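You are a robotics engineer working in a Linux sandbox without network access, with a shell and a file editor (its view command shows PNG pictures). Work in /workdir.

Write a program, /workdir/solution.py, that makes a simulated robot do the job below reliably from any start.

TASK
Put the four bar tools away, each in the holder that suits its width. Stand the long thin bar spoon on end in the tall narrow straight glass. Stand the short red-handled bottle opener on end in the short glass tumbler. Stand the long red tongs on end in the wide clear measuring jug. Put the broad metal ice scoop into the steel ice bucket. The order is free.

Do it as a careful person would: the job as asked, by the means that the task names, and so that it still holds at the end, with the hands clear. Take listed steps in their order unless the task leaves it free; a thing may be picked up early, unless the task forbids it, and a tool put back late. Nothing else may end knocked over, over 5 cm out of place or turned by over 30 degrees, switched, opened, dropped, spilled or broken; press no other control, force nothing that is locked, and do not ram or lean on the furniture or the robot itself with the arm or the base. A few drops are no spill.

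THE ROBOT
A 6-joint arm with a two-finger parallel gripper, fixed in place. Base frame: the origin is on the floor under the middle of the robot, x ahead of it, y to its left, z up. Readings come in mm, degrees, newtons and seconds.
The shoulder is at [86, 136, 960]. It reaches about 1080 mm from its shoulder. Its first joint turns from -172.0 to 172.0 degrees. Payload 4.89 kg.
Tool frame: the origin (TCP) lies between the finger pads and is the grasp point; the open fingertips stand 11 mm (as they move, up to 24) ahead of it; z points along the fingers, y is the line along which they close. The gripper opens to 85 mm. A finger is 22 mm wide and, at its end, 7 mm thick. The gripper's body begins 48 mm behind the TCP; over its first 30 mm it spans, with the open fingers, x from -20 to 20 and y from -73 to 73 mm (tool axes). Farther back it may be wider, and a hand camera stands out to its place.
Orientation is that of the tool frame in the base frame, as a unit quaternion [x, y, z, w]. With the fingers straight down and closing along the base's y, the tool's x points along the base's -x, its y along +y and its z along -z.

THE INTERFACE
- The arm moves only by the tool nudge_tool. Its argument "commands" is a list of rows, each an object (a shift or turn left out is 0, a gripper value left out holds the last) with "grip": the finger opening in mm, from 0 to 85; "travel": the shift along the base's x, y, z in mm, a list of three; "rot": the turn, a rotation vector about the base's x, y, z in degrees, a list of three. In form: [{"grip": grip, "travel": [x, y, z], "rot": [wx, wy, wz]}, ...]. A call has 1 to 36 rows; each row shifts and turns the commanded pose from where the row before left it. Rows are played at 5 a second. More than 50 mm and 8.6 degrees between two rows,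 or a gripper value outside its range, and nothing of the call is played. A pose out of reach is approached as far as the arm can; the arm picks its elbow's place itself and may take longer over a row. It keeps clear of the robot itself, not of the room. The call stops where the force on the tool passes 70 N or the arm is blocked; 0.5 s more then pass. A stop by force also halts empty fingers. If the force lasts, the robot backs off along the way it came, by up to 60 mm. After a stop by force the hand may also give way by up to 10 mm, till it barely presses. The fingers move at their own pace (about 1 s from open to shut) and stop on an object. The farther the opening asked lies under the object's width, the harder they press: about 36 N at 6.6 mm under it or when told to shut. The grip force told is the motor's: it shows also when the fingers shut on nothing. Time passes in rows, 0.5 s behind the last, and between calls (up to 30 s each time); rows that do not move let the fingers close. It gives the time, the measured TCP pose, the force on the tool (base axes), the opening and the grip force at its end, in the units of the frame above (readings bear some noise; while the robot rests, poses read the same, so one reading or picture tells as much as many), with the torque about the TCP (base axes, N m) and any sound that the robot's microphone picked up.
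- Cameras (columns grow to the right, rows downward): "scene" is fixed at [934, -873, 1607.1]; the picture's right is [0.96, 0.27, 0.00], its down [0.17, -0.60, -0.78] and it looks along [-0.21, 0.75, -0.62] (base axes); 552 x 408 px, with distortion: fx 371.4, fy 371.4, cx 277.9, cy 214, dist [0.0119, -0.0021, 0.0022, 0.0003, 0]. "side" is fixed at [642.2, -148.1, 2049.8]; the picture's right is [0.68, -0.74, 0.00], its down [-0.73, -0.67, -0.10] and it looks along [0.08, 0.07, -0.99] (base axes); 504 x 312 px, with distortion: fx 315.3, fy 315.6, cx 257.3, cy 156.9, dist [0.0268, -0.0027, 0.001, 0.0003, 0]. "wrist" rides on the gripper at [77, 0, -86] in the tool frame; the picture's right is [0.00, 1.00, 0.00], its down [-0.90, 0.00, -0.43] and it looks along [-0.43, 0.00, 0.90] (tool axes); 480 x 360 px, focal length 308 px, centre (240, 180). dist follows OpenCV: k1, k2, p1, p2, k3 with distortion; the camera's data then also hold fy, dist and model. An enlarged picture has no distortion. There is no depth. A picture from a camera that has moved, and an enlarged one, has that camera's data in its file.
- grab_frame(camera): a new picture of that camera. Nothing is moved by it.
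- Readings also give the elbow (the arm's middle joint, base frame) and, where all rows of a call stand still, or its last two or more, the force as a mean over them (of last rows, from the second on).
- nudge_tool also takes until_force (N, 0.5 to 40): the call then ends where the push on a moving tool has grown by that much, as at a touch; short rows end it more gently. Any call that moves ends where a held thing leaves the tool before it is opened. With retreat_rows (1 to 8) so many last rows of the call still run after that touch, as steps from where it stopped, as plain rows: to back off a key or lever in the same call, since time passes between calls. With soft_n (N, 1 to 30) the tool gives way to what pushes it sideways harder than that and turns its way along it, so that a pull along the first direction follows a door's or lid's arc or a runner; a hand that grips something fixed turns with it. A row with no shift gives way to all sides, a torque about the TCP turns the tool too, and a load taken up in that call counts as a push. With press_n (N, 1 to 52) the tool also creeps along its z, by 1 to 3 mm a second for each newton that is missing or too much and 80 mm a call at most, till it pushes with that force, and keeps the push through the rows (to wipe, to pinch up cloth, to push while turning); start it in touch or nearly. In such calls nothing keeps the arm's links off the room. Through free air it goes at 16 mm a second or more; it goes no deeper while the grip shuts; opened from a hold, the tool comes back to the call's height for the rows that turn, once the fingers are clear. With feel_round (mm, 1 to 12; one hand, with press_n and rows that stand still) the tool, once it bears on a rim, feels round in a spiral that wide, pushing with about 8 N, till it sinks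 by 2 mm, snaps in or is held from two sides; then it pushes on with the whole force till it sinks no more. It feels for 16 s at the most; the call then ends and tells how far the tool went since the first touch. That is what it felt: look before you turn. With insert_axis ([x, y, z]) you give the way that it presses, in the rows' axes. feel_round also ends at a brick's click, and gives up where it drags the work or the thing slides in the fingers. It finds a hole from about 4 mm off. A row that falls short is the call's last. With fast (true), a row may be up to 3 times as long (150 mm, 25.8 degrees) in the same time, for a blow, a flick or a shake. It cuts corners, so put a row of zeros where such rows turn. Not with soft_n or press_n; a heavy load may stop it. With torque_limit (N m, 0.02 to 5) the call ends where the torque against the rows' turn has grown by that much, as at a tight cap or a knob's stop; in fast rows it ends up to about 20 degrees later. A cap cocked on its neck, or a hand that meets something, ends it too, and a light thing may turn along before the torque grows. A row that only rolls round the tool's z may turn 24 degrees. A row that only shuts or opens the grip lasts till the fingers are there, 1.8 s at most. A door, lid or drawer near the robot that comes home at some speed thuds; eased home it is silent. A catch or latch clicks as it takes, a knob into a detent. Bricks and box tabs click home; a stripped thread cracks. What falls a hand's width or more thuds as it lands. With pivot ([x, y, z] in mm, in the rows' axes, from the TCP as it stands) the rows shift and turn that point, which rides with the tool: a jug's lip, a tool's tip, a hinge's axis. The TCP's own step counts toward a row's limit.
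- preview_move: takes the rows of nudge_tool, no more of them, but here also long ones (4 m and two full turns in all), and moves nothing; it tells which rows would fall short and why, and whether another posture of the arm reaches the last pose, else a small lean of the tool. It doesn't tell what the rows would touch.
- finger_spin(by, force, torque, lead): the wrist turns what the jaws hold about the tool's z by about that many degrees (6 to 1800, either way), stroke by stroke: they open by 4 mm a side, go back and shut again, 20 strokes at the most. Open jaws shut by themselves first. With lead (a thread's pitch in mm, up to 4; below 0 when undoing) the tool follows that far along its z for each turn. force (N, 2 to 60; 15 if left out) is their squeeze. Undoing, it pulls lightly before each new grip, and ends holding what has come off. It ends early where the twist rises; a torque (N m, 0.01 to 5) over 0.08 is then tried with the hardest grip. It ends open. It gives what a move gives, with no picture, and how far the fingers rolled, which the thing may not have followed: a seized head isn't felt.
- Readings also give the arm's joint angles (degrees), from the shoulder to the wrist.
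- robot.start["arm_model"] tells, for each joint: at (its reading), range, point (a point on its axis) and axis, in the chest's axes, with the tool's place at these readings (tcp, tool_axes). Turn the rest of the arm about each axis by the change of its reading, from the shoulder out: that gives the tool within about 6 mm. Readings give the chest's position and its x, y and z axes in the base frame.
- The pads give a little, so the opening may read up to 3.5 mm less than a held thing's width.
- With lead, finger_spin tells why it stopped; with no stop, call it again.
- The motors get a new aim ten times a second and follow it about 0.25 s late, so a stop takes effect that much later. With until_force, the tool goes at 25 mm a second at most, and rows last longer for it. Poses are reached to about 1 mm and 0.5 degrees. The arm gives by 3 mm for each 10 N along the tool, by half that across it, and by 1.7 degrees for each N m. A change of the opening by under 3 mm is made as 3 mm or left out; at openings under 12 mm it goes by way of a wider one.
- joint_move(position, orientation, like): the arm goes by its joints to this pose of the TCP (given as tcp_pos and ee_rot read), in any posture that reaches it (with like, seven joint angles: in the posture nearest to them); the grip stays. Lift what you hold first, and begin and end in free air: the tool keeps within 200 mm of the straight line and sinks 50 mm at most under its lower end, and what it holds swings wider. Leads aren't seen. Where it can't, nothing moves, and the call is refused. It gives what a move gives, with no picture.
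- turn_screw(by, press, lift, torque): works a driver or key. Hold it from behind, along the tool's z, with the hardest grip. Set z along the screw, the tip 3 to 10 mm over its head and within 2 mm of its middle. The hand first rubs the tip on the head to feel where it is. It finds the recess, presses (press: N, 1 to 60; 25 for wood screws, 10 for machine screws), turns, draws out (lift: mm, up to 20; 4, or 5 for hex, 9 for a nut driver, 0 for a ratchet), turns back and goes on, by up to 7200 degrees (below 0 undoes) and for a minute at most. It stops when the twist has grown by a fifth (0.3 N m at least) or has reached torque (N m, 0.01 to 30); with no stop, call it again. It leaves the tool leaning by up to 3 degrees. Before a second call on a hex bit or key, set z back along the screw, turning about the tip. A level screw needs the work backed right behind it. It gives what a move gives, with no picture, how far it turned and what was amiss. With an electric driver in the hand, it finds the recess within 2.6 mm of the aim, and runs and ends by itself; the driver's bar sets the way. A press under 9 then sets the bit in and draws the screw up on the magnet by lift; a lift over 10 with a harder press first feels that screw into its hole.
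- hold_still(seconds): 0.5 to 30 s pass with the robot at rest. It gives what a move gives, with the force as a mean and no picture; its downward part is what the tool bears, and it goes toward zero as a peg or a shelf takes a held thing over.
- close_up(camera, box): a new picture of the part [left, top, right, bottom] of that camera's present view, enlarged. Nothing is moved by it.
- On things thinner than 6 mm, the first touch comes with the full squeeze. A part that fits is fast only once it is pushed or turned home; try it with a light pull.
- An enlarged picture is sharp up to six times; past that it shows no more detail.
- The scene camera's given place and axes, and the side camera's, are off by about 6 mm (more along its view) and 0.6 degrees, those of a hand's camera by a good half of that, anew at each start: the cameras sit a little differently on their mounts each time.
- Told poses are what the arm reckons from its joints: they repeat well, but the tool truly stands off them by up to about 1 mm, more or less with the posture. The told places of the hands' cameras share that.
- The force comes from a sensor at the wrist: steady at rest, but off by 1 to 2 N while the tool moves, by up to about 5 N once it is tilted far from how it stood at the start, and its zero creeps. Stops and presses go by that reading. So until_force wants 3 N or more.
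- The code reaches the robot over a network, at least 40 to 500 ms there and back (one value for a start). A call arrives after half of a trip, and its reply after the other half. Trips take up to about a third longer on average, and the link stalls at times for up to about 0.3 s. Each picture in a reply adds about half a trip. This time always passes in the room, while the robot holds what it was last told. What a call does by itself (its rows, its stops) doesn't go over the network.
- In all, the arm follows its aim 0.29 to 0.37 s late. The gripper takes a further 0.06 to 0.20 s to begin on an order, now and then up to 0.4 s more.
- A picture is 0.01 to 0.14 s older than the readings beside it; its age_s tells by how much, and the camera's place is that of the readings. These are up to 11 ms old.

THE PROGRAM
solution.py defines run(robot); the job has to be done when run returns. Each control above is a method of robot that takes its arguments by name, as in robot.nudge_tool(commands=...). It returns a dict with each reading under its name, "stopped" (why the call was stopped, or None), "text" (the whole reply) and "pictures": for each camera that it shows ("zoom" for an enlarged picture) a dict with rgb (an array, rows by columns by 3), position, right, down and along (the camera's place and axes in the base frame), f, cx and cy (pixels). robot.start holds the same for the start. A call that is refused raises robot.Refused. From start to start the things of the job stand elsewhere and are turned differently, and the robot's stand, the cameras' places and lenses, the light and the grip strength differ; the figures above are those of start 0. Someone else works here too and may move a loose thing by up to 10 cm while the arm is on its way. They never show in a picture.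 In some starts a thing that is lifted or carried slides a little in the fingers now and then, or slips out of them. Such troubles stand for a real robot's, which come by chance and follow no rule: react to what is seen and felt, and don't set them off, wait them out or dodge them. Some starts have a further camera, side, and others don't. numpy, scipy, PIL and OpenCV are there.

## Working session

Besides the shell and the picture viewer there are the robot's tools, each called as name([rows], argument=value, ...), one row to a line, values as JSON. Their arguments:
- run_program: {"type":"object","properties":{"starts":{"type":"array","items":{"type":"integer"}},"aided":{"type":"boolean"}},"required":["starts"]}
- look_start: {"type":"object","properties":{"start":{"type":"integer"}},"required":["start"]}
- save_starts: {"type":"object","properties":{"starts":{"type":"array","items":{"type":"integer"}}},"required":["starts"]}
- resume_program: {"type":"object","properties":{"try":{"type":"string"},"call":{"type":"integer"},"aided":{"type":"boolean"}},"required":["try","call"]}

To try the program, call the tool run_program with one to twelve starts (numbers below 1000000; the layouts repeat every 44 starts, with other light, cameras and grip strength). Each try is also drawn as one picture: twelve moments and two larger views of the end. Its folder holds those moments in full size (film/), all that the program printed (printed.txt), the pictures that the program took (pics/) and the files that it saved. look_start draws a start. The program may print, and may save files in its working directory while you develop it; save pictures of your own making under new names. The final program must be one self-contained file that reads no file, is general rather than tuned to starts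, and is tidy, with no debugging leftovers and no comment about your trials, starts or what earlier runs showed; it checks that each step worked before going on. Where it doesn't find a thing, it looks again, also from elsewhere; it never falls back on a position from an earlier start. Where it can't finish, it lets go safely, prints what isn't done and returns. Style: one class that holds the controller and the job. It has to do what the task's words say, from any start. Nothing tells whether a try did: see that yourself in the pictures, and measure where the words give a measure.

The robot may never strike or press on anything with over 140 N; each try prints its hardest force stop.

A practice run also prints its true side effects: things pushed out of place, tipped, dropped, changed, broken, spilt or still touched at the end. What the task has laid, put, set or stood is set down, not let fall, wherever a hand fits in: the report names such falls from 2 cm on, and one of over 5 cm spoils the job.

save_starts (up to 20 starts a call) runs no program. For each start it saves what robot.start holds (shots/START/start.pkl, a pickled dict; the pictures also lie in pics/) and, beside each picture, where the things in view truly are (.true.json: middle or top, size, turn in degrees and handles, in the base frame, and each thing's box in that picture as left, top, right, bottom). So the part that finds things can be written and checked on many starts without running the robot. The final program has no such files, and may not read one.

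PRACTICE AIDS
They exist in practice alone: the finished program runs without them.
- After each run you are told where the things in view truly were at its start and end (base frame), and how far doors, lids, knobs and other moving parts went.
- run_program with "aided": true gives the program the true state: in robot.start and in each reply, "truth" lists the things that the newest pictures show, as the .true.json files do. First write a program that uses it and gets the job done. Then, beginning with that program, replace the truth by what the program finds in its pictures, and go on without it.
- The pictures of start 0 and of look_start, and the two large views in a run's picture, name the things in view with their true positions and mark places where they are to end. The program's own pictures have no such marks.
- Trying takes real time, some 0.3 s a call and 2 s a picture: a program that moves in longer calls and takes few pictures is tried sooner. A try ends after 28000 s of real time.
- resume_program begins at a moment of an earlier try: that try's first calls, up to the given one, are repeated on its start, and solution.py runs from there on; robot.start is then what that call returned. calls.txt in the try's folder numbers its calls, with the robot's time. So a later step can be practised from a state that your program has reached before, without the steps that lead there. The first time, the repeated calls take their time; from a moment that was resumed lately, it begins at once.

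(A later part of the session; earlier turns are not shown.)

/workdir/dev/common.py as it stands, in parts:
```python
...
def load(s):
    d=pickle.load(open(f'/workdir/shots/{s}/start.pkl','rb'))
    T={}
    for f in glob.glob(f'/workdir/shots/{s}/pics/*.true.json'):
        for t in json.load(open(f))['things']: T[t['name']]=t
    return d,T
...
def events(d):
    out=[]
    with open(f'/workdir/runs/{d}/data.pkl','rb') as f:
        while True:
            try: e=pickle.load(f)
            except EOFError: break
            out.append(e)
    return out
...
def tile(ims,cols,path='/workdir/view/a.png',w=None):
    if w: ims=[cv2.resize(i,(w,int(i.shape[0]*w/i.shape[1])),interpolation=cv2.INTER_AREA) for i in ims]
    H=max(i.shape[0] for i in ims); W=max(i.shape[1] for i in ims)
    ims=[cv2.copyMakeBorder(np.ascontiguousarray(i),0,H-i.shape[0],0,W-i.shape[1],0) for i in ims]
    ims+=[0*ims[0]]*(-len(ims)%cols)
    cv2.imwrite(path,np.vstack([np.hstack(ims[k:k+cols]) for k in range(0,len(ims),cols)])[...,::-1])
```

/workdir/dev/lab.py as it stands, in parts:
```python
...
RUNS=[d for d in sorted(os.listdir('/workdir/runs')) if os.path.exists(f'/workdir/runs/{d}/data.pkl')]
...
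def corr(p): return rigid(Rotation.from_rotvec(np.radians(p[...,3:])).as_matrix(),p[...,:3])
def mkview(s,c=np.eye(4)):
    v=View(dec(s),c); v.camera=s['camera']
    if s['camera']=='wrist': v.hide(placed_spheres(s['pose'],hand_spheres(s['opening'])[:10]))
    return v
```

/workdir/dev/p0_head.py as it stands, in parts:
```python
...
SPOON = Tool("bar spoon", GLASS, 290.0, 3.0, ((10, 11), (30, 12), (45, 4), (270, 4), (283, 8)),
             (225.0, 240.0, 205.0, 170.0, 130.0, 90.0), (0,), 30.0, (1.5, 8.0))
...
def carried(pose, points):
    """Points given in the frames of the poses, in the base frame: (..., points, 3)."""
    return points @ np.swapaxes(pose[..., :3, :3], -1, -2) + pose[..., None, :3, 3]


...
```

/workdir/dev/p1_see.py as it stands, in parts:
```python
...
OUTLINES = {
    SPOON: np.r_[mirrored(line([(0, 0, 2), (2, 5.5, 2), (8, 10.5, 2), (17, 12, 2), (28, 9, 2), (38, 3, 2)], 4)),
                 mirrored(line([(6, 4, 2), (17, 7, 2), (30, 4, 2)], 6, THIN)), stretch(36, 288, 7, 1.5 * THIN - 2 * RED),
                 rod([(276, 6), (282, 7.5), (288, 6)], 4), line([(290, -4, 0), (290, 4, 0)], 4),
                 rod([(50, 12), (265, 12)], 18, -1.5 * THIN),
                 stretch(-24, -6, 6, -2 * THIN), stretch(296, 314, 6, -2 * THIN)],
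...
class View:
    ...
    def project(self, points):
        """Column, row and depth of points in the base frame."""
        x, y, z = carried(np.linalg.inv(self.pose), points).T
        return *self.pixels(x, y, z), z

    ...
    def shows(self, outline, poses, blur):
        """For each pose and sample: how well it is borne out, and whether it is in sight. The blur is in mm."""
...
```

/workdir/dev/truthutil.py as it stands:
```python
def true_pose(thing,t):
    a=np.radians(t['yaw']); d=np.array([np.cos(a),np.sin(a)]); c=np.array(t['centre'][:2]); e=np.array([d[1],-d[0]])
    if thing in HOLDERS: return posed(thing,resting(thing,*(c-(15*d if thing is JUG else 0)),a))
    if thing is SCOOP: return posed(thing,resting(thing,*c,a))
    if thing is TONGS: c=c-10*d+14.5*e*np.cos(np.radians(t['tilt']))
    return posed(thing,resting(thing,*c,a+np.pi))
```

```bash
cd /workdir/dev; cat p2_plan.py p3_move.py
```

```text
class Setback(Exception):
    """A step did not work out; the job looks again and retries."""


class BarTidier:
    """The controller and the job."""

    def __init__(self, robot):
        self.robot = robot
        self.reading = robot.start
        self.where = {}         # the pose of each holder and tool, as last seen
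        self.stood = set()      # the tools that are in their holders
        self.held = None        # the tool between the fingers
        self.in_hand = None     # its pose in the TCP's frame
        self.taken_from = None  # where its middle lay
        self.opening = 85.0
        self.random = np.random.default_rng(0)
        self.read_arm_model(robot.start)

    # ---------------------------------------------------------------- the arm

    def read_arm_model(self, start):
        model = start["arm_model"]
        points = np.array(model["point"]) + start["chest position"]
        across = np.array(model["axis"][1])
        flat = points - np.outer(points @ across, across)
        tcp = np.array(model["tcp"]) + start["chest position"]
        self.base = points[0]
        self.upper_arm = np.linalg.norm(flat[3] - flat[1])
        self.forearm = np.linalg.norm(flat[4] - flat[3])
        self.wrist_link = np.linalg.norm((points[6] - points[5]) @ np.array(model["axis"][5]))
        self.hand_length = (tcp - points[5]) @ np.array(model["axis"][6])
        self.offsets = (points - self.base) @ across
        self.limits = np.radians(np.delete(model["range"], 2, 0))

    @property
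    def pose(self):
        return rigid(Rotation.from_quat(self.reading["ee_rot"]).as_matrix(), self.reading["tcp_pos"])

    def joints(self, pose):
        """Joint angles for TCP poses, and their margin to the joints' ends (below zero when out of reach)."""
        wrist = pose[..., :3, 3] - self.hand_length * pose[..., :3, 2] - self.base
        span = np.maximum(np.hypot(wrist[..., 0], wrist[..., 1]), self.offsets[5] + 1)
        pan = np.arctan2(wrist[..., 1], wrist[..., 0]) - np.arcsin(self.offsets[5] / span)
        m = turn(2, -pan) @ pose[..., :3, :3] @ FINGERS_DOWN
        pitch = np.arctan2(m[..., 0, 2], m[..., 2, 2])
        swing = np.arcsin(np.clip(m[..., 1, 2], -1, 1))
        roll = -np.arctan2(m[..., 1, 0], m[..., 1, 1])
        out = np.sqrt(span ** 2 - self.offsets[5] ** 2) - self.wrist_link * np.cos(pitch)
        high = wrist[..., 2] + self.wrist_link * np.sin(pitch)
        a, b = self.upper_arm, self.forearm
        elbow = np.arccos(np.clip((out ** 2 + high ** 2 - a * a - b * b) / (2 * a * b), -1, 1))
        lift = np.arctan2(out, high) - np.arctan2(b * np.sin(elbow), a + b * np.cos(elbow))
        q = np.stack([pan, lift, elbow, lift + elbow - pitch, swing + np.pi / 2, roll], -1)
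        low = np.maximum(self.limits[:, 0], np.radians([-100, -60, 12, -60, 20, -172]))
        top = np.minimum(self.limits[:, 1], np.radians([100, 100, 150, 245, 160, 172]))
        return q, np.minimum(q - low, top - q).min(-1)

    def arm_spheres(self, q):
        """Spheres that enclose the wrist (2), the forearm (6) and the upper arm (5)."""
        def point(out, side, high):
            return np.stack(np.broadcast_arrays(out, side, high), -1)
        lift, bend = q[..., 1], q[..., 1] + q[..., 2]
        elbow = self.upper_arm * point(np.sin(lift), 0.0, np.cos(lift))
        wrist = elbow + self.forearm * point(np.sin(bend), 0.0, np.cos(bend))
        parts = [(wrist + [0, self.offsets[5], 0], 62), (wrist + [0, self.offsets[5] / 2, 0], 48)]
        parts += [(wrist + s * (elbow - wrist) + [0, self.offsets[3] - 10 * (s == 0), 0], 48 + 14 * s)
                  for s in np.linspace(0, 1, 6)]
        parts += [(s * elbow + [0, self.offsets[1], 0], 62) for s in np.linspace(0, 1, 5)]
        centres = carried(rigid(turn(2, q[..., 0]), self.base), np.stack([p for p, _ in parts], -2))
        radii = np.broadcast_to(np.array([[r] for _, r in parts], float), centres.shape[:-1] + (1,))
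        return np.concatenate([centres, radii], -1)

    # ---------------------------------------------------------------- clearance

    def holder_gap(self, spheres, holder):
        """Least distance from spheres to a holder's wall, bail, handle and spout, and to a tool that stands in it."""
        where = self.where[holder]
        out = np.linalg.norm(spheres[..., :2] - where[:2, 3], axis=-1)
        above = spheres[..., 2] - COUNTER - holder.height
        wall = np.hypot(out - holder.radius, np.maximum(above, 0)) - holder.wall
        gap = np.minimum(wall, np.hypot(out - np.clip(out, holder.radius, holder.girth), np.maximum(above + 14, 0)))
        for tool in self.stood:
            if tool.holder is holder:
                top = holder.floor + tool.length - holder.height
                cone = holder.radius + holder.overhang * np.clip(above / top, 0, 1)
                gap = np.minimum(gap, np.maximum(out - cone, above - top))
        gap = (gap - spheres[..., 3]).min(-1)
        if holder is JUG:
            gap = np.minimum(gap, sphere_gap(spheres, placed_spheres(where, JUG_HANDLE_AND_SPOUT)))
        return gap

    def things_gap(self, spheres, but=()):
        """Least distance from spheres to the holders and the lying tools."""
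        gaps = [np.full(spheres.shape[:-2], 500.0)]
        for thing, where in self.where.items():
            if thing not in but:
                gaps.append(self.holder_gap(spheres, thing) if thing in HOLDERS
                            else sphere_gap(spheres, placed_spheres(where, tool_spheres(thing, True))) + 6)
        return np.min(gaps, 0)

    def back_line(self):
        """The bar's bottles and pumps stand right behind the holders: x of the backmost holder's axis."""
        return max([850.0] + [self.where[holder][0, 3] for holder in HOLDERS if holder in self.where])

    def clearance(self, pose, opening, load=None, working_on=None):
        """Room around the arm, the hand and its load (tool, pose in the TCP's frame); negative when out of reach.

        For the tool that is being worked on, the fingers may touch it and the counter, and it may enter its holder.
        """
        q, margin = self.joints(pose)
        arm, hand = self.arm_spheres(q), placed_spheres(pose, hand_spheres(opening))
        robot = np.concatenate([hand, arm[..., :8, :]], -2)
        cargo = placed_spheres(pose @ load[1], tool_spheres(load[0])) if load else hand[..., :0, :]
        moving = np.concatenate([robot, cargo], -2)
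        aloft = robot[..., 4:, :] if working_on else moving
        gaps = [(aloft[..., 2] - aloft[..., 3]).min(-1) - COUNTER,
                (arm[..., :8, 2] - arm[..., :8, 3]).min(-1) - COUNTER - 15,
                sphere_gap(np.concatenate([hand, cargo], -2), arm[..., 3:, :]) - 10,
                self.back_line() + 60 - (moving[..., 0] + moving[..., 3]).max(-1),
                self.things_gap(robot, [working_on])]
        if load:
            gaps.append(self.things_gap(cargo, [working_on, working_on.holder] if working_on else []))
        return np.where(margin > 0, np.min(gaps, 0), -1000.0)

    def strain(self, poses, room, opening):
        """A cost for TCP poses that grows with little room, joints near their ends and a hand near the bottles."""
        hand = placed_spheres(poses, hand_spheres(opening))
        beyond = (hand[..., 0] + hand[..., 3]).max(-1) - self.back_line() + 30
        cost = 200 / np.clip(room, 1, 35) + 2 / np.clip(self.joints(poses)[1], 0.02, 0.3) + np.maximum(beyond, 0) / 2
        return np.where(room > 1, cost, np.inf)

    # ---------------------------------------------------------------- planning

    @staticmethod
    def grasps(tool):
        """Ways to take a tool: TCP poses in its frame with the fingertips on the counter, and a cost for each."""
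        grip, slant, flip = combinations(tool.grips, np.radians(tool.slants), (0, np.pi))
        height = fingertip_reach(20) * np.cos(slant) + 11 * np.abs(np.sin(slant)) - tool.axis
        position = np.c_[grip + 0.7 * height * np.tan(slant), 0 * grip, height]
        cost = np.abs(np.degrees(slant) - tool.slants[0]) * 0.2 + np.abs(grip - tool.grips[0]) * 0.15
        return rigid(turn(1, slant) @ FINGERS_DOWN @ turn(2, flip), position), cost

    @staticmethod
    def approach(grasp, distance):
        """The pose from which a grasp is entered, backed off upward and along the fingers."""
        return shifted(grasp, distance * (0.75 * UP - 0.3 * grasp[..., :3, 2]))

    @staticmethod
    def withdrawn(pose, distance):
        return shifted(pose, distance * (0.3 * UP - pose[..., :3, 2]))

    def stands(self, tool):
        """Poses of a tool that hovers over its holder and that leans in it, and a cost for each pair."""
        holder = tool.holder
        share, toward, roll = combinations((0.5, 1.0, 1.6), np.radians(np.arange(0, 360, 30)),
                                           np.radians(np.arange(0, 360, 15)))
        lean = np.radians(holder.lean)
        rotation = turn(2, toward) @ turn(1, share * lean - np.pi / 2) @ turn(0, roll)
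        set_back = (holder.height - holder.floor) * np.maximum(np.tan(share * lean) - np.tan(lean), 0)
        foot = self.where[holder][:3, 3]
        tip = foot + holder.floor * UP - set_back[:, None] * np.c_[np.cos(toward), np.sin(toward), 0 * toward]
        cost = 5 * np.abs(np.sin(roll)) + 2 * (1 + np.cos(toward)) + 6 * np.abs(share - 1)
        return rigid(rotation, foot + (holder.height + HOVER) * UP), rigid(rotation, tip), cost

    def plan_stand(self, tool, in_hand, like=None):
        """The best TCP poses for hovering and for letting go with the tool held like this, and their cost."""
        hovers, finals, cost = self.stands(tool)
        hovers, finals = hovers @ np.linalg.inv(in_hand), finals @ np.linalg.inv(in_hand)
        keep = np.minimum(self.joints(hovers)[1], self.joints(finals)[1]) > 0
        if not keep.any():
            return None, None, np.inf
        hovers, finals, cost = hovers[keep], finals[keep], cost[keep]
        room = np.min([self.clearance(poses, tool.opening, (tool, in_hand), tool)
                       for poses in (hovers, (hovers + finals) / 2, shifted(finals, -3 * UP))]
                      + [self.clearance(self.withdrawn(finals, RETREAT), tool.opening, None, tool)], 0)
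        cost = cost + np.maximum(self.strain(hovers, room, tool.opening), self.strain(finals, room, tool.opening))
        sight = hovers[:, :3, 3] - self.robot.start["pictures"]["scene"]["position"]
        side_on = np.abs((hovers[:, :3, 1] * sight).sum(-1)) / np.linalg.norm(sight, axis=-1)
        cost = cost + 3 * hovers[:, 2, 2] + 3 + 25 * np.maximum(0.4 - side_on, 0)
        if like is not None:
            cost = cost + 20 * np.linalg.norm(hovers[:, :3, :3] - like[:3, :3], axis=(1, 2))
        best = cost.argmin()
        return hovers[best], finals[best], cost[best]

    def grasp_strain(self, tool, hands):
        """The strain of going into these TCP poses on the counter, and of rising from them."""
        way = [self.approach(hands, distance) for distance in (0, 40, APPROACH)] + [shifted(hands, LIFT * UP)]
        return self.strain(hands, self.clearance(np.array(way), tool.opening, None, tool).min(0), tool.opening)

    def plan_grasp(self, tool, where):
        """The best TCP pose for taking a tool that lies there, and the cost of that and of then standing it."""
        grasps, cost = self.grasps(tool)
        cost = cost + self.grasp_strain(tool, where @ grasps)
        best, least = None, np.inf
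        for k in np.argsort(cost):
            if cost[k] + 18 < least:
                total = cost[k] + min(self.plan_stand(tool, np.linalg.inv(grasps[k]))[2], 120)
                if total < least:
                    best, least = where @ grasps[k], total
        return best, least

    def plan_parking(self):
        """A TCP pose that lays the held tool on a free spot among the things, and the cost of going on from there."""
        tool = self.held
        spots = np.array([middle(thing, where)[:2] for thing, where in self.where.items()] + [self.taken_from[:2]])
        x, y = (self.random.dirichlet(np.r_[np.full(len(spots) - 1, 0.25), 1.5], 600) @ spots).T
        wheres = posed(tool, resting(tool, x, y, self.random.uniform(-np.pi, np.pi, len(x))))
        hands = wheres @ np.linalg.inv(self.in_hand)
        room = self.things_gap(placed_spheres(wheres, tool_spheres(tool, True)))
        cost = np.where(room > 20, self.grasp_strain(tool, hands) + 300 / np.clip(room, 20, 60), np.inf)
        onward = np.min([self.grasp_strain(tool, wheres @ grasp) for grasp in self.grasps(tool)[0][:2]], 0)
        best = np.argsort(cost + np.minimum(onward, 100))[:4]
        onward = [self.plan_grasp(tool, wheres[k])[1] if np.isfinite(cost[k]) else np.inf for k in best]
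        k = best[np.argmin(cost[best] + np.minimum(onward, 500))]
        return (hands[k] if np.isfinite(cost[k]) else None), min(onward)

    def next_tool(self, tools):
        """The tool to put away next: the first one, unless another order is clearly easier."""
        def cost(tool):
            return min(self.plan_grasp(tool, self.where[tool])[1], 500)

        totals = []
        for tool in tools:
            own, lying = cost(tool), self.where.pop(tool)
            self.stood.add(tool)
            totals.append(own * (2 if own == 500 else 1) + sum(cost(t) for t in tools if t is not tool) + 6 * len(totals))
            self.stood.remove(tool)
            self.where[tool] = lying
        return tools[np.argmin(totals)]

    def coordinates(self, pose):
        """A pose as position, tilt vector and heading; straight lines in these keep the last joint in its range."""
        z = pose[:3, 2]
        tilt = np.array([z[1], -z[0], 0.0]) / np.sinc(np.arccos(np.clip(-z[2], -1, 1)) / np.pi)
        level = Rotation.from_rotvec(-tilt).as_matrix() @ pose[:3, :3] @ FINGERS_DOWN
        q = self.joints(pose)[0]
        heading = q[0] - q[5] + wrapped(np.arctan2(level[1, 0], level[0, 0]) - q[0] + q[5])
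        return np.r_[pose[:3, 3], tilt[:2], heading]

    @staticmethod
    def poses_at(c):
        tilts = np.concatenate([c[..., 3:5], 0 * c[..., 5:]], -1).reshape(-1, 3)
        tilt = Rotation.from_rotvec(tilts).as_matrix().reshape(c.shape[:-1] + (3, 3))
        return rigid(tilt @ turn(2, c[..., 5]) @ FINGERS_DOWN, c[..., :3])

    def drop_risk(self, poses):
        """How badly a slip would end for the held tool at these TCP poses: high up, or near the counter's edges."""
        centre = middle(self.held, poses @ self.in_hand)
        spots = np.array([where[:2, 3] for where in self.where.values()])
        outside = np.maximum(520 - centre[..., 0], 0) + np.maximum(centre[..., 1] - spots[:, 1].max() + 60, 0)
        level = 1 - np.abs((poses @ self.in_hand)[..., 2, 0])
        return (centre[..., 2] - COUNTER) / 200 * (1 + 2 * level) + outside / 50

    def route(self, goal):
        """Poses along a clear way to the goal, a row apart; the way is a curve bent by a random search."""
        start, end = self.coordinates(self.pose), self.coordinates(goal)
        load = (self.held, self.in_hand) if self.held else None
        ends = self.clearance(np.array([self.pose, goal]), self.opening, load) - 3

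        def curves(bends, count):
            s = np.linspace(0, 1, count)[:, None]
            weights = np.c_[4 * s * (1 - s) ** 3, 6 * s ** 2 * (1 - s) ** 2, 4 * s ** 3 * (1 - s)]
            c = start + s * (end - start) + weights @ bends
            d = np.diff(c, axis=-2, prepend=c[..., :1, :])
            return c, np.maximum(np.linalg.norm(d[..., :3], axis=-1) / 40, np.linalg.norm(d[..., 3:], axis=-1) / 0.125)

        def rate(bends, count):
            c, steps = curves(bends, count)
            done, poses = np.cumsum(steps, -1), self.poses_at(c)
            wanted = np.minimum(ends[0] + 5 * done, ends[1] + 5 * (done[..., -1:] - done))
            room = self.clearance(poses, self.opening, load)
            whirl = np.abs(np.diff(self.joints(poses)[0], axis=-2)).max(-1) / (steps[..., 1:] + 0.01)
            fault = np.maximum(np.minimum(wanted, 12) - room, 0).mean(-1) + np.maximum(whirl.max(-1) - 0.3, 0)
            cost = done[..., -1] + 2 * np.maximum(np.minimum(wanted, 45) - room, 0).max(-1).clip(0, 60)
            return cost + ((self.drop_risk(poses) * steps).sum(-1) if load else 0) + 100 * fault + 50 * (fault > 0), fault

        size = min(curves(np.zeros((3, 6)), 2)[1].sum() / 10, 1.0)
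        for rise in (100, 250, 400):
            mean = np.tile([-0.2 * rise, 0, rise, 0, 0, 0], (3, 1)) * size
            spread = np.tile([rise, rise, rise, 0.4, 0.4, 0.3 * abs(end - start)[5] + 0.1], (3, 1)) * size
            best = np.array([0 * mean, mean])
            for _ in range(6):
                bends = np.concatenate([best, mean + spread * self.random.normal(size=(50, 3, 6))])
                best = bends[np.argsort(rate(bends, 30)[0])[:8]]
                mean, spread = best.mean(0), 0.4 * spread + 0.6 * best.std(0)
            cost, fault = rate(best, 100)
            if fault[cost.argmin()] < 0.03:
                c, steps = curves(best[cost.argmin()], 200)
                done = np.cumsum(steps)
                pace = np.ones(int(done[-1]) + 3)
                pace[[0, 1, -2, -1]] = 0.35, 0.7, 0.7, 0.35
                marks = np.cumsum(pace) / pace.sum() * done[-1]
                return self.poses_at(np.stack([np.interp(marks, done, column) for column in c.T], 1))
        raise Setback("no clear way for the arm")


    # ---------------------------------------------------------------- moving

    def nudge(self, rows, **options):
        """Plays rows; returns why they stopped early, or None. A tool that leaves the fingers is a setback."""
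        self.reading = self.robot.nudge_tool(commands=rows, **options)
        if self.held and self.reading["grip_width"] < self.held.held[0]:
            tool, self.held = self.held, None
            raise Setback(f"the {tool.name} slipped out of the fingers")
        return self.reading["stopped"]

    def follow(self, poses, **options):
        """Goes through poses that lie a row apart; returns why the arm stopped early, or None."""
        for first in range(0, len(poses), 36):
            way = np.concatenate([[self.pose], poses[first:first + 36]])
            turns = Rotation.from_matrix(way[1:, :3, :3] @ np.swapaxes(way[:-1, :3, :3], 1, 2))
            rows = [{"travel": shift.tolist(), "rot": rot.tolist()}
                    for shift, rot in zip(np.diff(way[:, :3, 3], axis=0), turns.as_rotvec(degrees=True))]
            stopped = self.nudge(rows, **options)
            if stopped:
                return stopped
        return None

    def slide(self, goal, step=25.0, **options):
        """Goes straight to a nearby pose."""
        start, end = self.coordinates(self.pose), self.coordinates(goal)
        count = int(max(np.linalg.norm((end - start)[:3]) / step, np.linalg.norm((end - start)[3:]) / 0.1)) + 1
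        return self.follow(self.poses_at(np.linspace(start, end, count + 1)[1:]), **options)

    def travel(self, goal):
        stopped = self.follow(self.route(goal))
        if stopped or np.linalg.norm(self.pose[:3, 3] - goal[:3, 3]) > 6:
            raise Setback(f"the arm did not arrive ({stopped})")

    def set_opening(self, opening):
        self.nudge([{"grip": float(opening)}, {}, {}])
        self.opening = opening
```

```bash
cd /workdir/dev; cat p4_job.py p5_aided.py lab.py common.py truthutil.py logfile.py t_find.py t_find2.py sum.sh build_aided.sh
```

```text
    # ---------------------------------------------------------------- the job

    def land(self, tool, grasp):
        """Lowers the open fingers round a tool until they feel the counter; False if they meet something else."""
        if self.slide(self.approach(grasp, 8), 5.0, until_force=5.0):
            return False
        self.slide(shifted(grasp, -10 * UP), 1.0, until_force=4.0)
        growth = (fingertip_reach(20) - fingertip_reach(tool.opening)) * -grasp[2, 2]
        if self.pose[2, 3] - grasp[2, 3] + growth > 3:
            return False
        if tool is not SPOON:
            self.slide(shifted(self.pose, (growth + 3) * UP))
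        return True

    def pick(self, tool):
        self.set_opening(tool.opening)
        for _ in range(4):
            planned = self.where[tool]
            grasp, _ = self.plan_grasp(tool, planned)
            if grasp is None:
                raise Setback(f"there is no room to take the {tool.name}")
            self.travel(self.approach(grasp, APPROACH))
            self.aim_at(tool)
            if apart(tool, planned, self.where[tool]) < 20:
                if self.land(tool, self.where[tool] @ np.linalg.inv(planned) @ grasp) and self.lies_between_fingers(tool):
                    break
                self.slide(self.approach(self.pose, APPROACH), 10.0)
                self.aim_at(tool)
        else:
            raise Setback(f"the {tool.name} is not where the fingers come down")
        self.set_opening(0.0)
        self.opening = self.reading["grip_width"]
        if not tool.held[0] <= self.opening <= tool.held[1]:
            self.set_opening(tool.opening)
            raise Setback(f"the fingers missed the {tool.name}")
        where = self.where.pop(tool)
        self.held, self.in_hand, self.taken_from = tool, np.linalg.inv(self.pose) @ where, middle(tool, where)
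        self.slide(shifted(self.pose, LIFT * UP), 10.0)

    def lay_down(self, hand):
        """Lays the held tool on the counter with the TCP at about this pose."""
        tool = self.held
        self.travel(shifted(hand, LIFT * UP))
        self.slide(shifted(hand, -15 * UP), 2.0, until_force=3.0)
        self.slide(shifted(self.pose, (fingertip_reach(20) - fingertip_reach(tool.opening)) * 0.3 * UP))
        self.held, self.where[tool] = None, hand @ self.in_hand
        self.set_opening(tool.opening)
        self.slide(self.approach(self.pose, APPROACH), 10.0)

    def lower(self, hover):
        """Lowers the held tool into its holder, stage by stage, with a look before each; True when it rests there."""
        tool, holder = self.held, self.held.holder
        top = holder.height + HOVER
        levels = (top, holder.height - 20, holder.floor + 14, holder.floor - 16)
        for level, lower_level in zip(levels, levels[1:]):
            holder_was = self.where[holder]
            self.watch_held_tool()
            hover, final, cost = self.plan_stand(tool, self.in_hand, hover)
            if cost == np.inf or apart(holder, holder_was, self.where[holder]) > 15:
                return False
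            here, there = (final + (hover - final) * (z - holder.floor) / (top - holder.floor) for z in (level, lower_level))
            last = lower_level < holder.floor
            if np.linalg.norm(here[:2, 3] - self.pose[:2, 3]) > 2 and self.slide(here, 5.0, until_force=5.0):
                return False
            if self.slide(there, 1.5 if last else 5.0, until_force=3.0 if last else 4.0):
                return self.pose[2, 3] - final[2, 3] < 18
        return False

    def stand(self):
        tool = self.held
        hover = None
        for _ in range(4):
            hover, _, cost = self.plan_stand(tool, self.in_hand, hover)
            if cost == np.inf:
                break
            self.travel(hover)
            if self.lower(hover):
                self.held = None
                self.stood.add(tool)
                self.set_opening(tool.opening)
                self.slide(self.withdrawn(self.pose, RETREAT), 10.0)
                if not self.stands_in_holder(tool):
                    raise Setback(f"the {tool.name} is not seen in the {tool.holder.name}")
                return
            self.slide(shifted(self.pose, max(hover[2, 3] - self.pose[2, 3], 0) * UP), 10.0)
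        raise Setback(f"the {tool.name} does not go into the {tool.holder.name}")

    def put_away(self, tool):
        """Takes a tool and stands it; where the grasp at hand does not suit that, the tool is first laid afresh."""
        for regrasps_left in (2, 1, 0):
            self.pick(tool)
            cost = self.plan_stand(tool, self.in_hand)[2]
            parking, onward = self.plan_parking() if regrasps_left and cost > 45 else (None, np.inf)
            if onward + 10 >= cost:
                return self.stand()
            self.lay_down(parking)

    def get_clear(self):
        """After a setback: lays down what is held, and takes the hand off the counter and the things."""
        if self.held:
            parking, _ = self.plan_parking()
            self.lay_down(parking)
        self.set_opening(max(self.opening, 30.0))
        self.slide(shifted(self.pose, max(COUNTER + 120 - self.pose[2, 3], 0) * UP), 10.0)

    def run(self):
        for _ in range(8):
            try:
                self.survey()
                ready = [tool for tool in TOOLS if tool in self.where and tool.holder in self.where]
                if len(self.stood) == len(TOOLS):
                    break
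                while ready:
                    tool = self.next_tool(ready)
                    self.put_away(tool)
                    ready.remove(tool)
            except Setback as setback:
                print(f"Setback: {setback}.")
                self.get_clear()
        for tool in TOOLS:
            if tool not in self.stood:
                print(f"Not done: the {tool.name} is not in the {tool.holder.name}.")

import pickle
class Aided(BarTidier):
    def nudge(self, rows, **options):
        try: return BarTidier.nudge(self, rows, **options)
        finally: self.log(f"{len(rows)}r {options.get('until_force','')}")
    def log(self,tag):
        r=self.reading; T={t['name']:t for t in r['truth']}; s=''
        if not hasattr(self,'last'): self.last={t['name']:t for t in self.robot.start['truth']}; self.data=open('data.pkl','wb')
        for n,t in T.items():
            if n in self.last and not (self.held and self.held.name==n) and 'handle' not in n:
                d=np.array(t['centre'])-self.last[n]['centre']
                if np.linalg.norm(d)>2.5: s+=f" MOVED {n} {d} to {t['centre']} yaw {self.last[n].get('yaw')}->{t.get('yaw')} tilt {t.get('tilt')}"
            self.last[n]=t
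        if self.held and self.held.name in T:
            t=T[self.held.name]; inv=np.linalg.inv(self.pose@self.in_hand)
            c,h=carried(inv,np.array([t['centre'],t['handles'][0]]))
            s+=f" | c {np.round(c)} h {np.round(h)} tilt {t['tilt']}"
        print(f"{r['t']:.1f} {tag} p{np.round(r['tcp_pos'])} F{r['contact_force']} g{r['grip_width']} {(r['stopped'] or '')[:40]}{s}")
    def shot(self,camera,around=None):
        if camera not in self.robot.start['pictures']: return None
        if around is None: r=self.robot.grab_frame(camera=camera); p=r['pictures'][camera]
        else:
            c=self.robot.start['pictures'][camera]; v=around-c['position']; z=v@c['along']
            uv=np.c_[c['cx']+c['f']*(v@c['right'])/z,c['cy']+c['f']*(v@c['down'])/z]; size=np.array(c['rgb'].shape[1::-1])
            box=np.r_[np.clip(uv.min(0),0,size-40),np.clip(uv.max(0),40,size)]
            r=self.robot.close_up(camera=camera,box=[int(b) for b in box]); p=r['pictures']['zoom']
        self.reading=dict(self.reading,truth=r['truth']); self.log('look '+camera)
        return dict(p,rgb=cv2.imencode('.png',p['rgb'])[1],camera=camera,pose=self.pose,opening=self.reading['grip_width'])
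    def keep(self,tag,tool,shots):
        pickle.dump(dict(tag=tag,tool=tool and tool.name,shots=[s for s in shots if s],truth=dict(self.last),in_hand=self.in_hand,
            nominal=getattr(self,'nominal',None),held=self.held and self.held.name,stood=[t.name for t in self.stood],where={k.name:v for k,v in self.where.items()},t=self.reading['t']),self.data); self.data.flush()
    def box(self,points,margin):
        return (np.asarray(points)[:,None]+np.array(combinations((-1,1),(-1,1),(-.2,.2))).T*margin).reshape(-1,3)
    def survey(self):
        self.set_opening(85.0); shots=[]
        for reach,height,tilt,bearings in SURVEY:
            for b in np.radians(bearings):
                self.travel(rigid(turn(2,b)@turn(1,-np.radians(tilt))@FINGERS_DOWN,[self.base[0]+reach*np.cos(b),self.base[1]+reach*np.sin(b),height]))
                shots.append(self.shot('wrist'))
                if len(shots)==1:
                    area=np.array(combinations((350,1080),(-750,520),(850,1000))).T
                    fixed=[self.shot('scene',area),self.shot('side',area)]
        self.keep('survey',None,shots+fixed)
        self.where={h:true_pose(h,self.last[h.name]) for h in HOLDERS}
        for t in TOOLS:
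            T=self.last[t.name]; inside=np.linalg.norm(np.array(T['centre'][:2])-self.where[t.holder][:2,3])<t.holder.radius and T['centre'][2]>905
            if inside: self.stood.add(t)
            else:
                self.stood.discard(t)
                if 845<T['centre'][2]<900: self.where[t]=true_pose(t,T)
                print('LYING',T)
    def aim_at(self,tool):
        self.keep('pre',tool,[self.shot('wrist'),self.shot('scene',self.box([middle(tool,self.where[tool])],230))])
        self.where[tool]=true_pose(tool,self.last[tool.name])
    def lies_between_fingers(self,tool):
        self.keep('landed',tool,[self.shot('wrist'),self.shot('scene',self.box([middle(tool,self.where[tool])],230))])
        self.nominal=np.linalg.inv(self.pose)@self.where[tool]; G=np.linalg.inv(self.nominal)
        print('==',tool.name,'u',G[0,3].round(),'z',G[2,3].round(1),'a',np.degrees(np.arcsin(-G[0,2])).round(),'U' if G[0,0]<0 else 'L')
        t=self.last[tool.name]; self.ref=carried(np.linalg.inv(self.pose),np.array([t['centre'],t['handles'][0]]))
        return apart(tool,self.where[tool],true_pose(tool,t))<8
    def watch_held_tool(self):
        tool=self.held; h=tool.holder
        pts=np.r_[self.box([self.where[h][:3,3],self.where[h][:3,3]+h.height*UP],h.radius+105),self.box(carried(self.pose@self.in_hand,np.array([[0,0,0],[tool.length,0,0]])),40)]
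        self.keep('held',tool,[self.shot('wrist'),self.shot('side',pts),self.shot('scene',pts)])
        self.where[h]=true_pose(h,self.last[h.name])
        t=self.last[tool.name]; now=carried(np.linalg.inv(self.pose),np.array([t['centre'],t['handles'][0]]))
        a0,a1=(np.arctan2((p[1]-p[0])[0],(p[1]-p[0])[2]) for p in (self.ref,now)); R=turn(1,wrapped(a1-a0))
        d=now.mean(0)-R@self.ref.mean(0); d[1]=0
        print('   in hand: pitch',np.degrees(wrapped(a1-a0)).round(1),'shift',d.round())
        self.in_hand=rigid(R,d)@self.nominal
    def stands_in_holder(self,tool):
        h=tool.holder
        self.keep('after',tool,[self.shot('wrist'),self.shot('scene',self.box([self.where[h][:3,3],self.where[h][:3,3]+(h.floor+tool.length)*UP],h.radius+105))])
        T=self.last[tool.name]
        return np.linalg.norm(np.array(T['centre'][:2])-self.where[h][:2,3])<h.radius and T['centre'][2]>905

def run(robot):
    Aided(robot).run()
from common import *
import os,time
exec(open('/workdir/dev/p0_head.py').read()+open('/workdir/dev/p1_see.py').read()+open('/workdir/dev/p2_plan.py').read()+open('/workdir/dev/truthutil.py').read())
RUNS=[d for d in sorted(os.listdir('/workdir/runs')) if os.path.exists(f'/workdir/runs/{d}/data.pkl')]
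NAME={t.name:t for t in TOOLS+HOLDERS}
def draw(view,outline,pose,im,s=1,col=(0,255,0)):
    L=np.linalg.inv(view.pose)@pose; c=carried(L,outline[:,:3]); t=outline[:,3:6]@L[:3,:3].T; n=np.cross(t,c)
    p=c+n*(outline[:,6]/np.sqrt(np.maximum((n*n).sum(1)-outline[:,6]**2,1)))[:,None]
    u,v=view.pixels(*p.T)
    for a,b,o in zip(u,v,outline):
        cv2.circle(im,(int(((a+.5)*s-.5)*8),int(((b+.5)*s-.5)*8)),8,col if o[7] else ((255,255,0) if o[8]>0 else (0,128,255)),-1,cv2.LINE_AA,3)
    return u,v
def crop(view,outline,pose,size=300,extra=None):
    im=view.rgb.astype(np.uint8); u,v=draw(view,outline,pose,im.copy())
    c=np.array([(u.min()+u.max())/2,(v.min()+v.max())/2]); h=max(np.ptp(u),np.ptp(v))*.6+4; s=size/2/h
    S=int(np.ceil(s)); big=cv2.resize(im,None,fx=S,fy=S,interpolation=cv2.INTER_CUBIC)
    M=np.array([[s/S,0,size/2-(c[0]+.5)*s],[0,s/S,size/2-(c[1]+.5)*s]]); out=cv2.warpAffine(big,M,(size,size))
    for o,P,col in [(outline,pose,(0,255,0))]+(extra or []):
        u,v=draw(view,o,P,im.copy())
        for a,b,r in zip(u,v,o): cv2.circle(out,(int((size/2+(a-c[0])*s)*8),int((size/2+(b-c[1])*s)*8)),8,col if r[7] else ((255,255,0) if r[8:].max()>0 else (0,128,255)),-1,cv2.LINE_AA,3)
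    return out
def corr(p): return rigid(Rotation.from_rotvec(np.radians(p[...,3:])).as_matrix(),p[...,:3])
def mkview(s,c=np.eye(4)):
    v=View(dec(s),c); v.camera=s['camera']
    if s['camera']=='wrist': v.hide(placed_spheres(s['pose'],hand_spheres(s['opening'])[:10]))
    return v
import pickle, json, glob, numpy as np, cv2
def load(s):
    d=pickle.load(open(f'/workdir/shots/{s}/start.pkl','rb'))
    T={}
    for f in glob.glob(f'/workdir/shots/{s}/pics/*.true.json'):
        for t in json.load(open(f))['things']: T[t['name']]=t
    return d,T
from scipy.spatial.transform import Rotation as Rot
import sys; sys.path.insert(0,'/workdir/dev')
from mont import mont
def proj(c,P):
    v=np.asarray(P,float)-np.asarray(c['position']); z=v@np.asarray(c['along'])
    x=(v@np.asarray(c['right']))/z; y=(v@np.asarray(c['down']))/z
    if 'dist' in c:
        k1,k2,p1,p2,k3=c['dist']; r2=x*x+y*y; g=1+k1*r2+k2*r2*r2
        x,y=x*g+2*p1*x*y+p2*(r2+2*x*x), y*g+p1*(r2+2*y*y)+2*p2*x*y
    return np.stack([c['cx']+c['f']*x, c['cy']+c.get('fy',c['f'])*y],-1)
def plane(c,o,a,b,ra,rb,s,grid=None):
    A,B=np.meshgrid(np.arange(ra[0],ra[1],1/s),np.arange(rb[0],rb[1],1/s))
    uv=proj(c,np.asarray(o)+A[...,None]*np.asarray(a)+B[...,None]*np.asarray(b)).astype(np.float32)
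    im=cv2.remap(np.ascontiguousarray(c['rgb'][...,::-1]),uv[...,0]-.5,uv[...,1]-.5,cv2.INTER_CUBIC)
    if grid:
        ov=im.copy()
        for x in range(int(np.ceil(ra[0]/grid))*grid,ra[1],grid):
            u=int((x-ra[0])*s); cv2.line(ov,(u,0),(u,im.shape[0]),(0,255,255) if x else (0,0,255),1)
        for x in range(int(np.ceil(rb[0]/grid))*grid,rb[1],grid):
            u=int((x-rb[0])*s); cv2.line(ov,(0,u),(im.shape[1],u),(0,255,255) if x else (0,0,255),1)
        im=cv2.addWeighted(im,.75,ov,.25,0)
        for x in range(int(np.ceil(ra[0]/grid))*grid,ra[1],grid): cv2.putText(im,str(x),(int((x-ra[0])*s)-8,10),0,.33,(0,255,0),1)
        for x in range(int(np.ceil(rb[0]/grid))*grid,rb[1],grid): cv2.putText(im,str(x),(0,int((x-rb[0])*s)+3),0,.33,(0,255,0),1)
    return im
def events(d):
    out=[]
    with open(f'/workdir/runs/{d}/data.pkl','rb') as f:
        while True:
            try: e=pickle.load(f)
            except EOFError: break
            out.append(e)
    return out
def dec(s): return dict(s,rgb=cv2.imdecode(s['rgb'],1))
def tile(ims,cols,path='/workdir/view/a.png',w=None):
    if w: ims=[cv2.resize(i,(w,int(i.shape[0]*w/i.shape[1])),interpolation=cv2.INTER_AREA) for i in ims]
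    H=max(i.shape[0] for i in ims); W=max(i.shape[1] for i in ims)
    ims=[cv2.copyMakeBorder(np.ascontiguousarray(i),0,H-i.shape[0],0,W-i.shape[1],0) for i in ims]
    ims+=[0*ims[0]]*(-len(ims)%cols)
    cv2.imwrite(path,np.vstack([np.hstack(ims[k:k+cols]) for k in range(0,len(ims),cols)])[...,::-1])
def true_pose(thing,t):
    a=np.radians(t['yaw']); d=np.array([np.cos(a),np.sin(a)]); c=np.array(t['centre'][:2]); e=np.array([d[1],-d[0]])
    if thing in HOLDERS: return posed(thing,resting(thing,*(c-(15*d if thing is JUG else 0)),a))
    if thing is SCOOP: return posed(thing,resting(thing,*c,a))
    if thing is TONGS: c=c-10*d+14.5*e*np.cos(np.radians(t['tilt']))
    return posed(thing,resting(thing,*c,a+np.pi))
_log=open('log.txt','w')
import builtins
def print(*a): builtins.print(*a,file=_log,flush=True)
from lab import *
low,high=(290,-900),(1130,580)
order=(BUCKET,TONGS,SCOOP,OPENER,SPOON,TUMBLER,GLASS,JUG)
print([t.name[-5:] for t in order])
for d in RUNS[int(sys.argv[1])::2]:
    e=events(d)[0]; V=[mkview(s) for s in e['shots']]; P={t:true_pose(t,e['truth'][t.name]) for t in order}
    W=[v for v in V if v.camera=='wrist']; t0=time.time(); where={}; o=''
    for t in order:
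        c=likely_stands(t,W,low,high) if t in HOLDERS else likely_lies(t,W,low,high)
        st=(1,1,0,0,0,0) if t in HOLDERS else (1,1,0,1.5/t.length,0,0)
        R=[settle(t,W,p[None],st) for p in c]; where[t],r=max(R,key=lambda x:x[1])
        f=max([x[1] for x in R if apart(t,x[0],P[t])>25]+[0])
        o+=f' {r:.2f}/{f:.2f}'+('!' if apart(t,where[t],P[t])>25 else ' ')
    err=lambda:' '.join(f'{apart(t,where[t],P[t]):4.1f}' for t in order)
    print(d[4:],o,f'{time.time()-t0:.0f}s'); s='   '+err(); t0=time.time()
    for k in range(2):
        fit_camera(W,where,3.,True)
        for t in order: where[t],r=settle(t,W,place_of(t,where[t])[None],(1,1,0,0,0,0) if t in HOLDERS else (1,1,0,1.5/t.length,0,0),(2.5,1.3))
        s+=' | '+err()
    print(s,f'{time.time()-t0:.0f}s')
from lab import *
cal=pickle.load(open('cal.pkl','rb'))
low,high=(290,-900),(1130,580)
order=(TONGS,SCOOP,OPENER,SPOON)
print([t.name[-5:] for t in order])
for d in RUNS[int(sys.argv[1])::2]:
    e=events(d)[0]; V=[mkview(s,corr(cal[d,s['camera']])) for s in e['shots']]; P={t:true_pose(t,e['truth'][t.name]) for t in order}
    W=[v for v in V if v.camera=='wrist']; t0=time.time(); where={}; o=''
    for t in order:
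        c=likely_stands(t,W,low,high) if t in HOLDERS else likely_lies(t,W,low,high)
        st=(1,1,0,0,0,0) if t in HOLDERS else (1,1,0,1.5/t.length,0,0.03)
        R=[settle(t,W,p[None],st) for p in c]; where[t],r=max(R,key=lambda x:x[1])
        if t is TONGS: [v.hide(placed_spheres(where[t],tool_spheres(t,True))) for v in W]
        f=max([x[1] for x in R if apart(t,x[0],P[t])>25]+[0])
        o+=f' {r:.2f}/{f:.2f}'+('!' if apart(t,where[t],P[t])>25 else ' ')
    print(d[4:],o,' '.join(f'{apart(t,where[t],P[t]):4.1f}' for t in order),[round(np.degrees(place_of(t,where[t])[5])) for t in order])
for d in "$@"; do echo "## $d"; grep -E '^==|Setback|Not done|in hand' $d/log.txt | sed -e 's/   in hand: pitch//; s/shift//; s/  */ /g' | grep -vE '^ ?-?[01]\.[0-9] \[ ?-?[012]\. 0\. -?[012]\.\]' | tr '\n' ';' | cut -c1-900; echo; done
cd /workdir/dev; cat p0_head.py logfile.py truthutil.py p2_plan.py p3_move.py p4_job.py p5_aided.py > ../solution.py
```

```bash
cd /workdir/dev; export OMP_NUM_THREADS=1; (python3 t_find2.py 0 > /tmp/a0.txt &  python3 t_find2.py 1 > /tmp/a1.txt; wait); cat /tmp/a0.txt /tmp/a1.txt; cat calib.py t.py; ls ../runs
```

```text
['tongs', 'scoop', 'pener', 'spoon']
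start10  0.68/0.34  0.52/0.26  0.62/0.43  0.46/0.43   0.5  2.3  2.2  0.9 [3, 11, 15, 6]
start1  0.63/0.33  0.41/0.26  0.66/0.46  0.46/0.38   0.4 15.4  2.4  2.9 [-4, 18, 3, 5]
start12  0.69/0.39  0.49/0.28  0.63/0.37  0.53/0.46   3.4  1.4  0.8  4.1 [0, 10, 5, 5]
start15  0.66/0.34  0.47/0.27  0.68/0.43  0.54/0.46   1.0  0.8  1.7  1.4 [0, 4, 4, 12]
start2  0.52/0.25  0.40/0.24  0.62/0.45  0.38/0.38!  1.0  5.5  0.7 290.7 [8, 16, 4, -50]
start4  0.68/0.35  0.46/0.28  0.67/0.40  0.50/0.39   1.4  1.6  1.7  1.8 [-3, 8, -1, -7]
start7  0.66/0.36  0.54/0.25  0.75/0.50  0.54/0.47   1.4  2.9  2.1  3.4 [-2, 9, 4, 11]
['tongs', 'scoop', 'pener', 'spoon']
start23  0.60/0.28  0.50/0.27  0.71/0.49  0.51/0.47   2.6  1.9  1.6  1.8 [-2, 8, 0, 3]
start11  0.67/0.37  0.48/0.28  0.71/0.47  0.58/0.52   1.5  3.1  0.5  0.8 [-6, 14, 10, -3]
start13  0.64/0.32  0.42/0.27  0.59/0.43  0.41/0.40   2.9  2.8  1.3  2.2 [1, 9, 9, 8]
start18  0.63/0.33  0.49/0.28  0.66/0.45  0.44/0.41   2.1  3.3  1.5  3.4 [-2, 7, 10, 8]
start3  0.74/0.39  0.47/0.28  0.68/0.48  0.52/0.47   1.5  1.5  1.0  2.4 [4, 11, 3, -15]
start6  0.69/0.37  0.52/0.28  0.64/0.44  0.42/0.42   0.9  2.6  1.5  7.6 [-4, 11, 12, 3]
start9  0.59/0.27  0.42/0.26  0.64/0.45  0.51/0.40   1.4 15.2  1.8  1.2 [-8, 17, 1, 2]
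from lab import *
out={}
skip=[NAME[n] for n in sys.argv[1:]]
for d in RUNS:
    e=events(d)[0]; V=[mkview(s) for s in e['shots']]; P={t:true_pose(t,e['truth'][t.name]) for t in TOOLS+HOLDERS if t not in skip}
    for cam in('wrist','scene','side'):
        W=[v for v in V if v.camera==cam]
        if not W: continue
        pairs=[(v,t) for v in W for t in P if v.shows(OUTLINES[t],P[t][None],3)[1].mean()>.5]
        def rate(p,blur):
            Ci=np.linalg.inv(corr(p)); return sum(v.shows(OUTLINES[t],v.told@Ci@np.linalg.inv(v.told)@P[t],blur)[0].mean(1) for v,t in pairs)/len(pairs)-0.0005*((p/sg)**2).sum(1)
        st=sg=np.array([3,3,3,.3,.3,.3])*(1 if cam=='wrist' else 2)
        b,r=climb(lambda p:rate(p,4),np.zeros((2,6)),st,14,40); b,r=climb(lambda p:rate(p,1.5),b[:1],st/2,30,80)
        out[d,cam]=b[0]
        if cam=='wrist': print(d,cam,b[0].round(2),r.round(3))
pickle.dump(out,open('cal.pkl','wb'))
from lab import *
cal=pickle.load(open('cal.pkl','rb')); ims=[]
low,high=(290,-900),(1130,580)
for d,t in (('009_start1',SCOOP),('009_start9',SCOOP),('009_start2',SPOON),('009_start6',SPOON)):
    e=events(d)[0]; V=[mkview(s,corr(cal[d,s['camera']])) for s in e['shots']]; P=true_pose(t,e['truth'][t.name])
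    W=[v for v in V if v.camera=='wrist']; st=(1,1,0,1.5/t.length,0,0.03)
    F,f=find(t,W,low,high); tr=settle(t,W,place_of(t,P)[None],st,(1.6,))
    print(d,round(tr[1],2),round(apart(t,tr[0],P),1),round(f,2),round(apart(t,F,P),1))
    for v in sorted(W,key=lambda v:-v.shows(OUTLINES[t],P[None],3)[1].mean())[:2]:
        for Q in (tr[0],F): ims.append(crop(v,OUTLINES[t],Q,330))
tile(ims,4)
004_start0
005_start0
006_start0
007_start1
007_start11
007_start12
007_start13
007_start2
007_start3
007_start4
007_start6
007_start7
007_start9
008_start10
008_start23
009_start1
009_start11
009_start12
009_start13
009_start15
009_start18
009_start2
009_start3
009_start4
009_start6
009_start7
009_start9
```

View /workdir/start0/pics/000_scene.png

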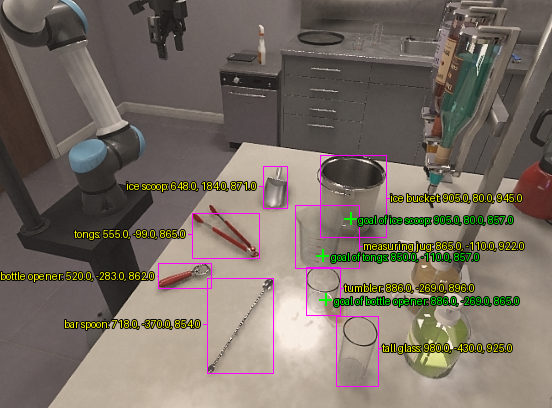

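```bash
cd /workdir/dev; cat > t.py <<'E'
from lab import *
cal=pickle.load(open('cal.pkl','rb')); ims=[]
for d in RUNS:
    e=events(d)[0]; V=[mkview(s,corr(cal[d,s['camera']])) for s in e['shots']]; t=SPOON; P=true_pose(t,e['truth'][t.name])
    W=[v for v in V if v.camera=='wrist']
    for v in sorted(W,key=lambda v:-v.shows(OUTLINES[t],P[None],3)[1].mean())[:2]:
        U,Y=np.meshgrid(np.r_[np.arange(-20,70,.5),np.arange(230,315,.5)],np.arange(-25,25,.5))
        u,w,_=v.project(carried(P,np.c_[U.ravel(),Y.ravel(),0*U.ravel()+1]))
        ims.append(cv2.remap(v.rgb,u.reshape(U.shape).astype('f'),w.reshape(U.shape).astype('f'),cv2.INTER_CUBIC))
tile(ims,4)
E
python3 t.py
```

```text
(no output)
```

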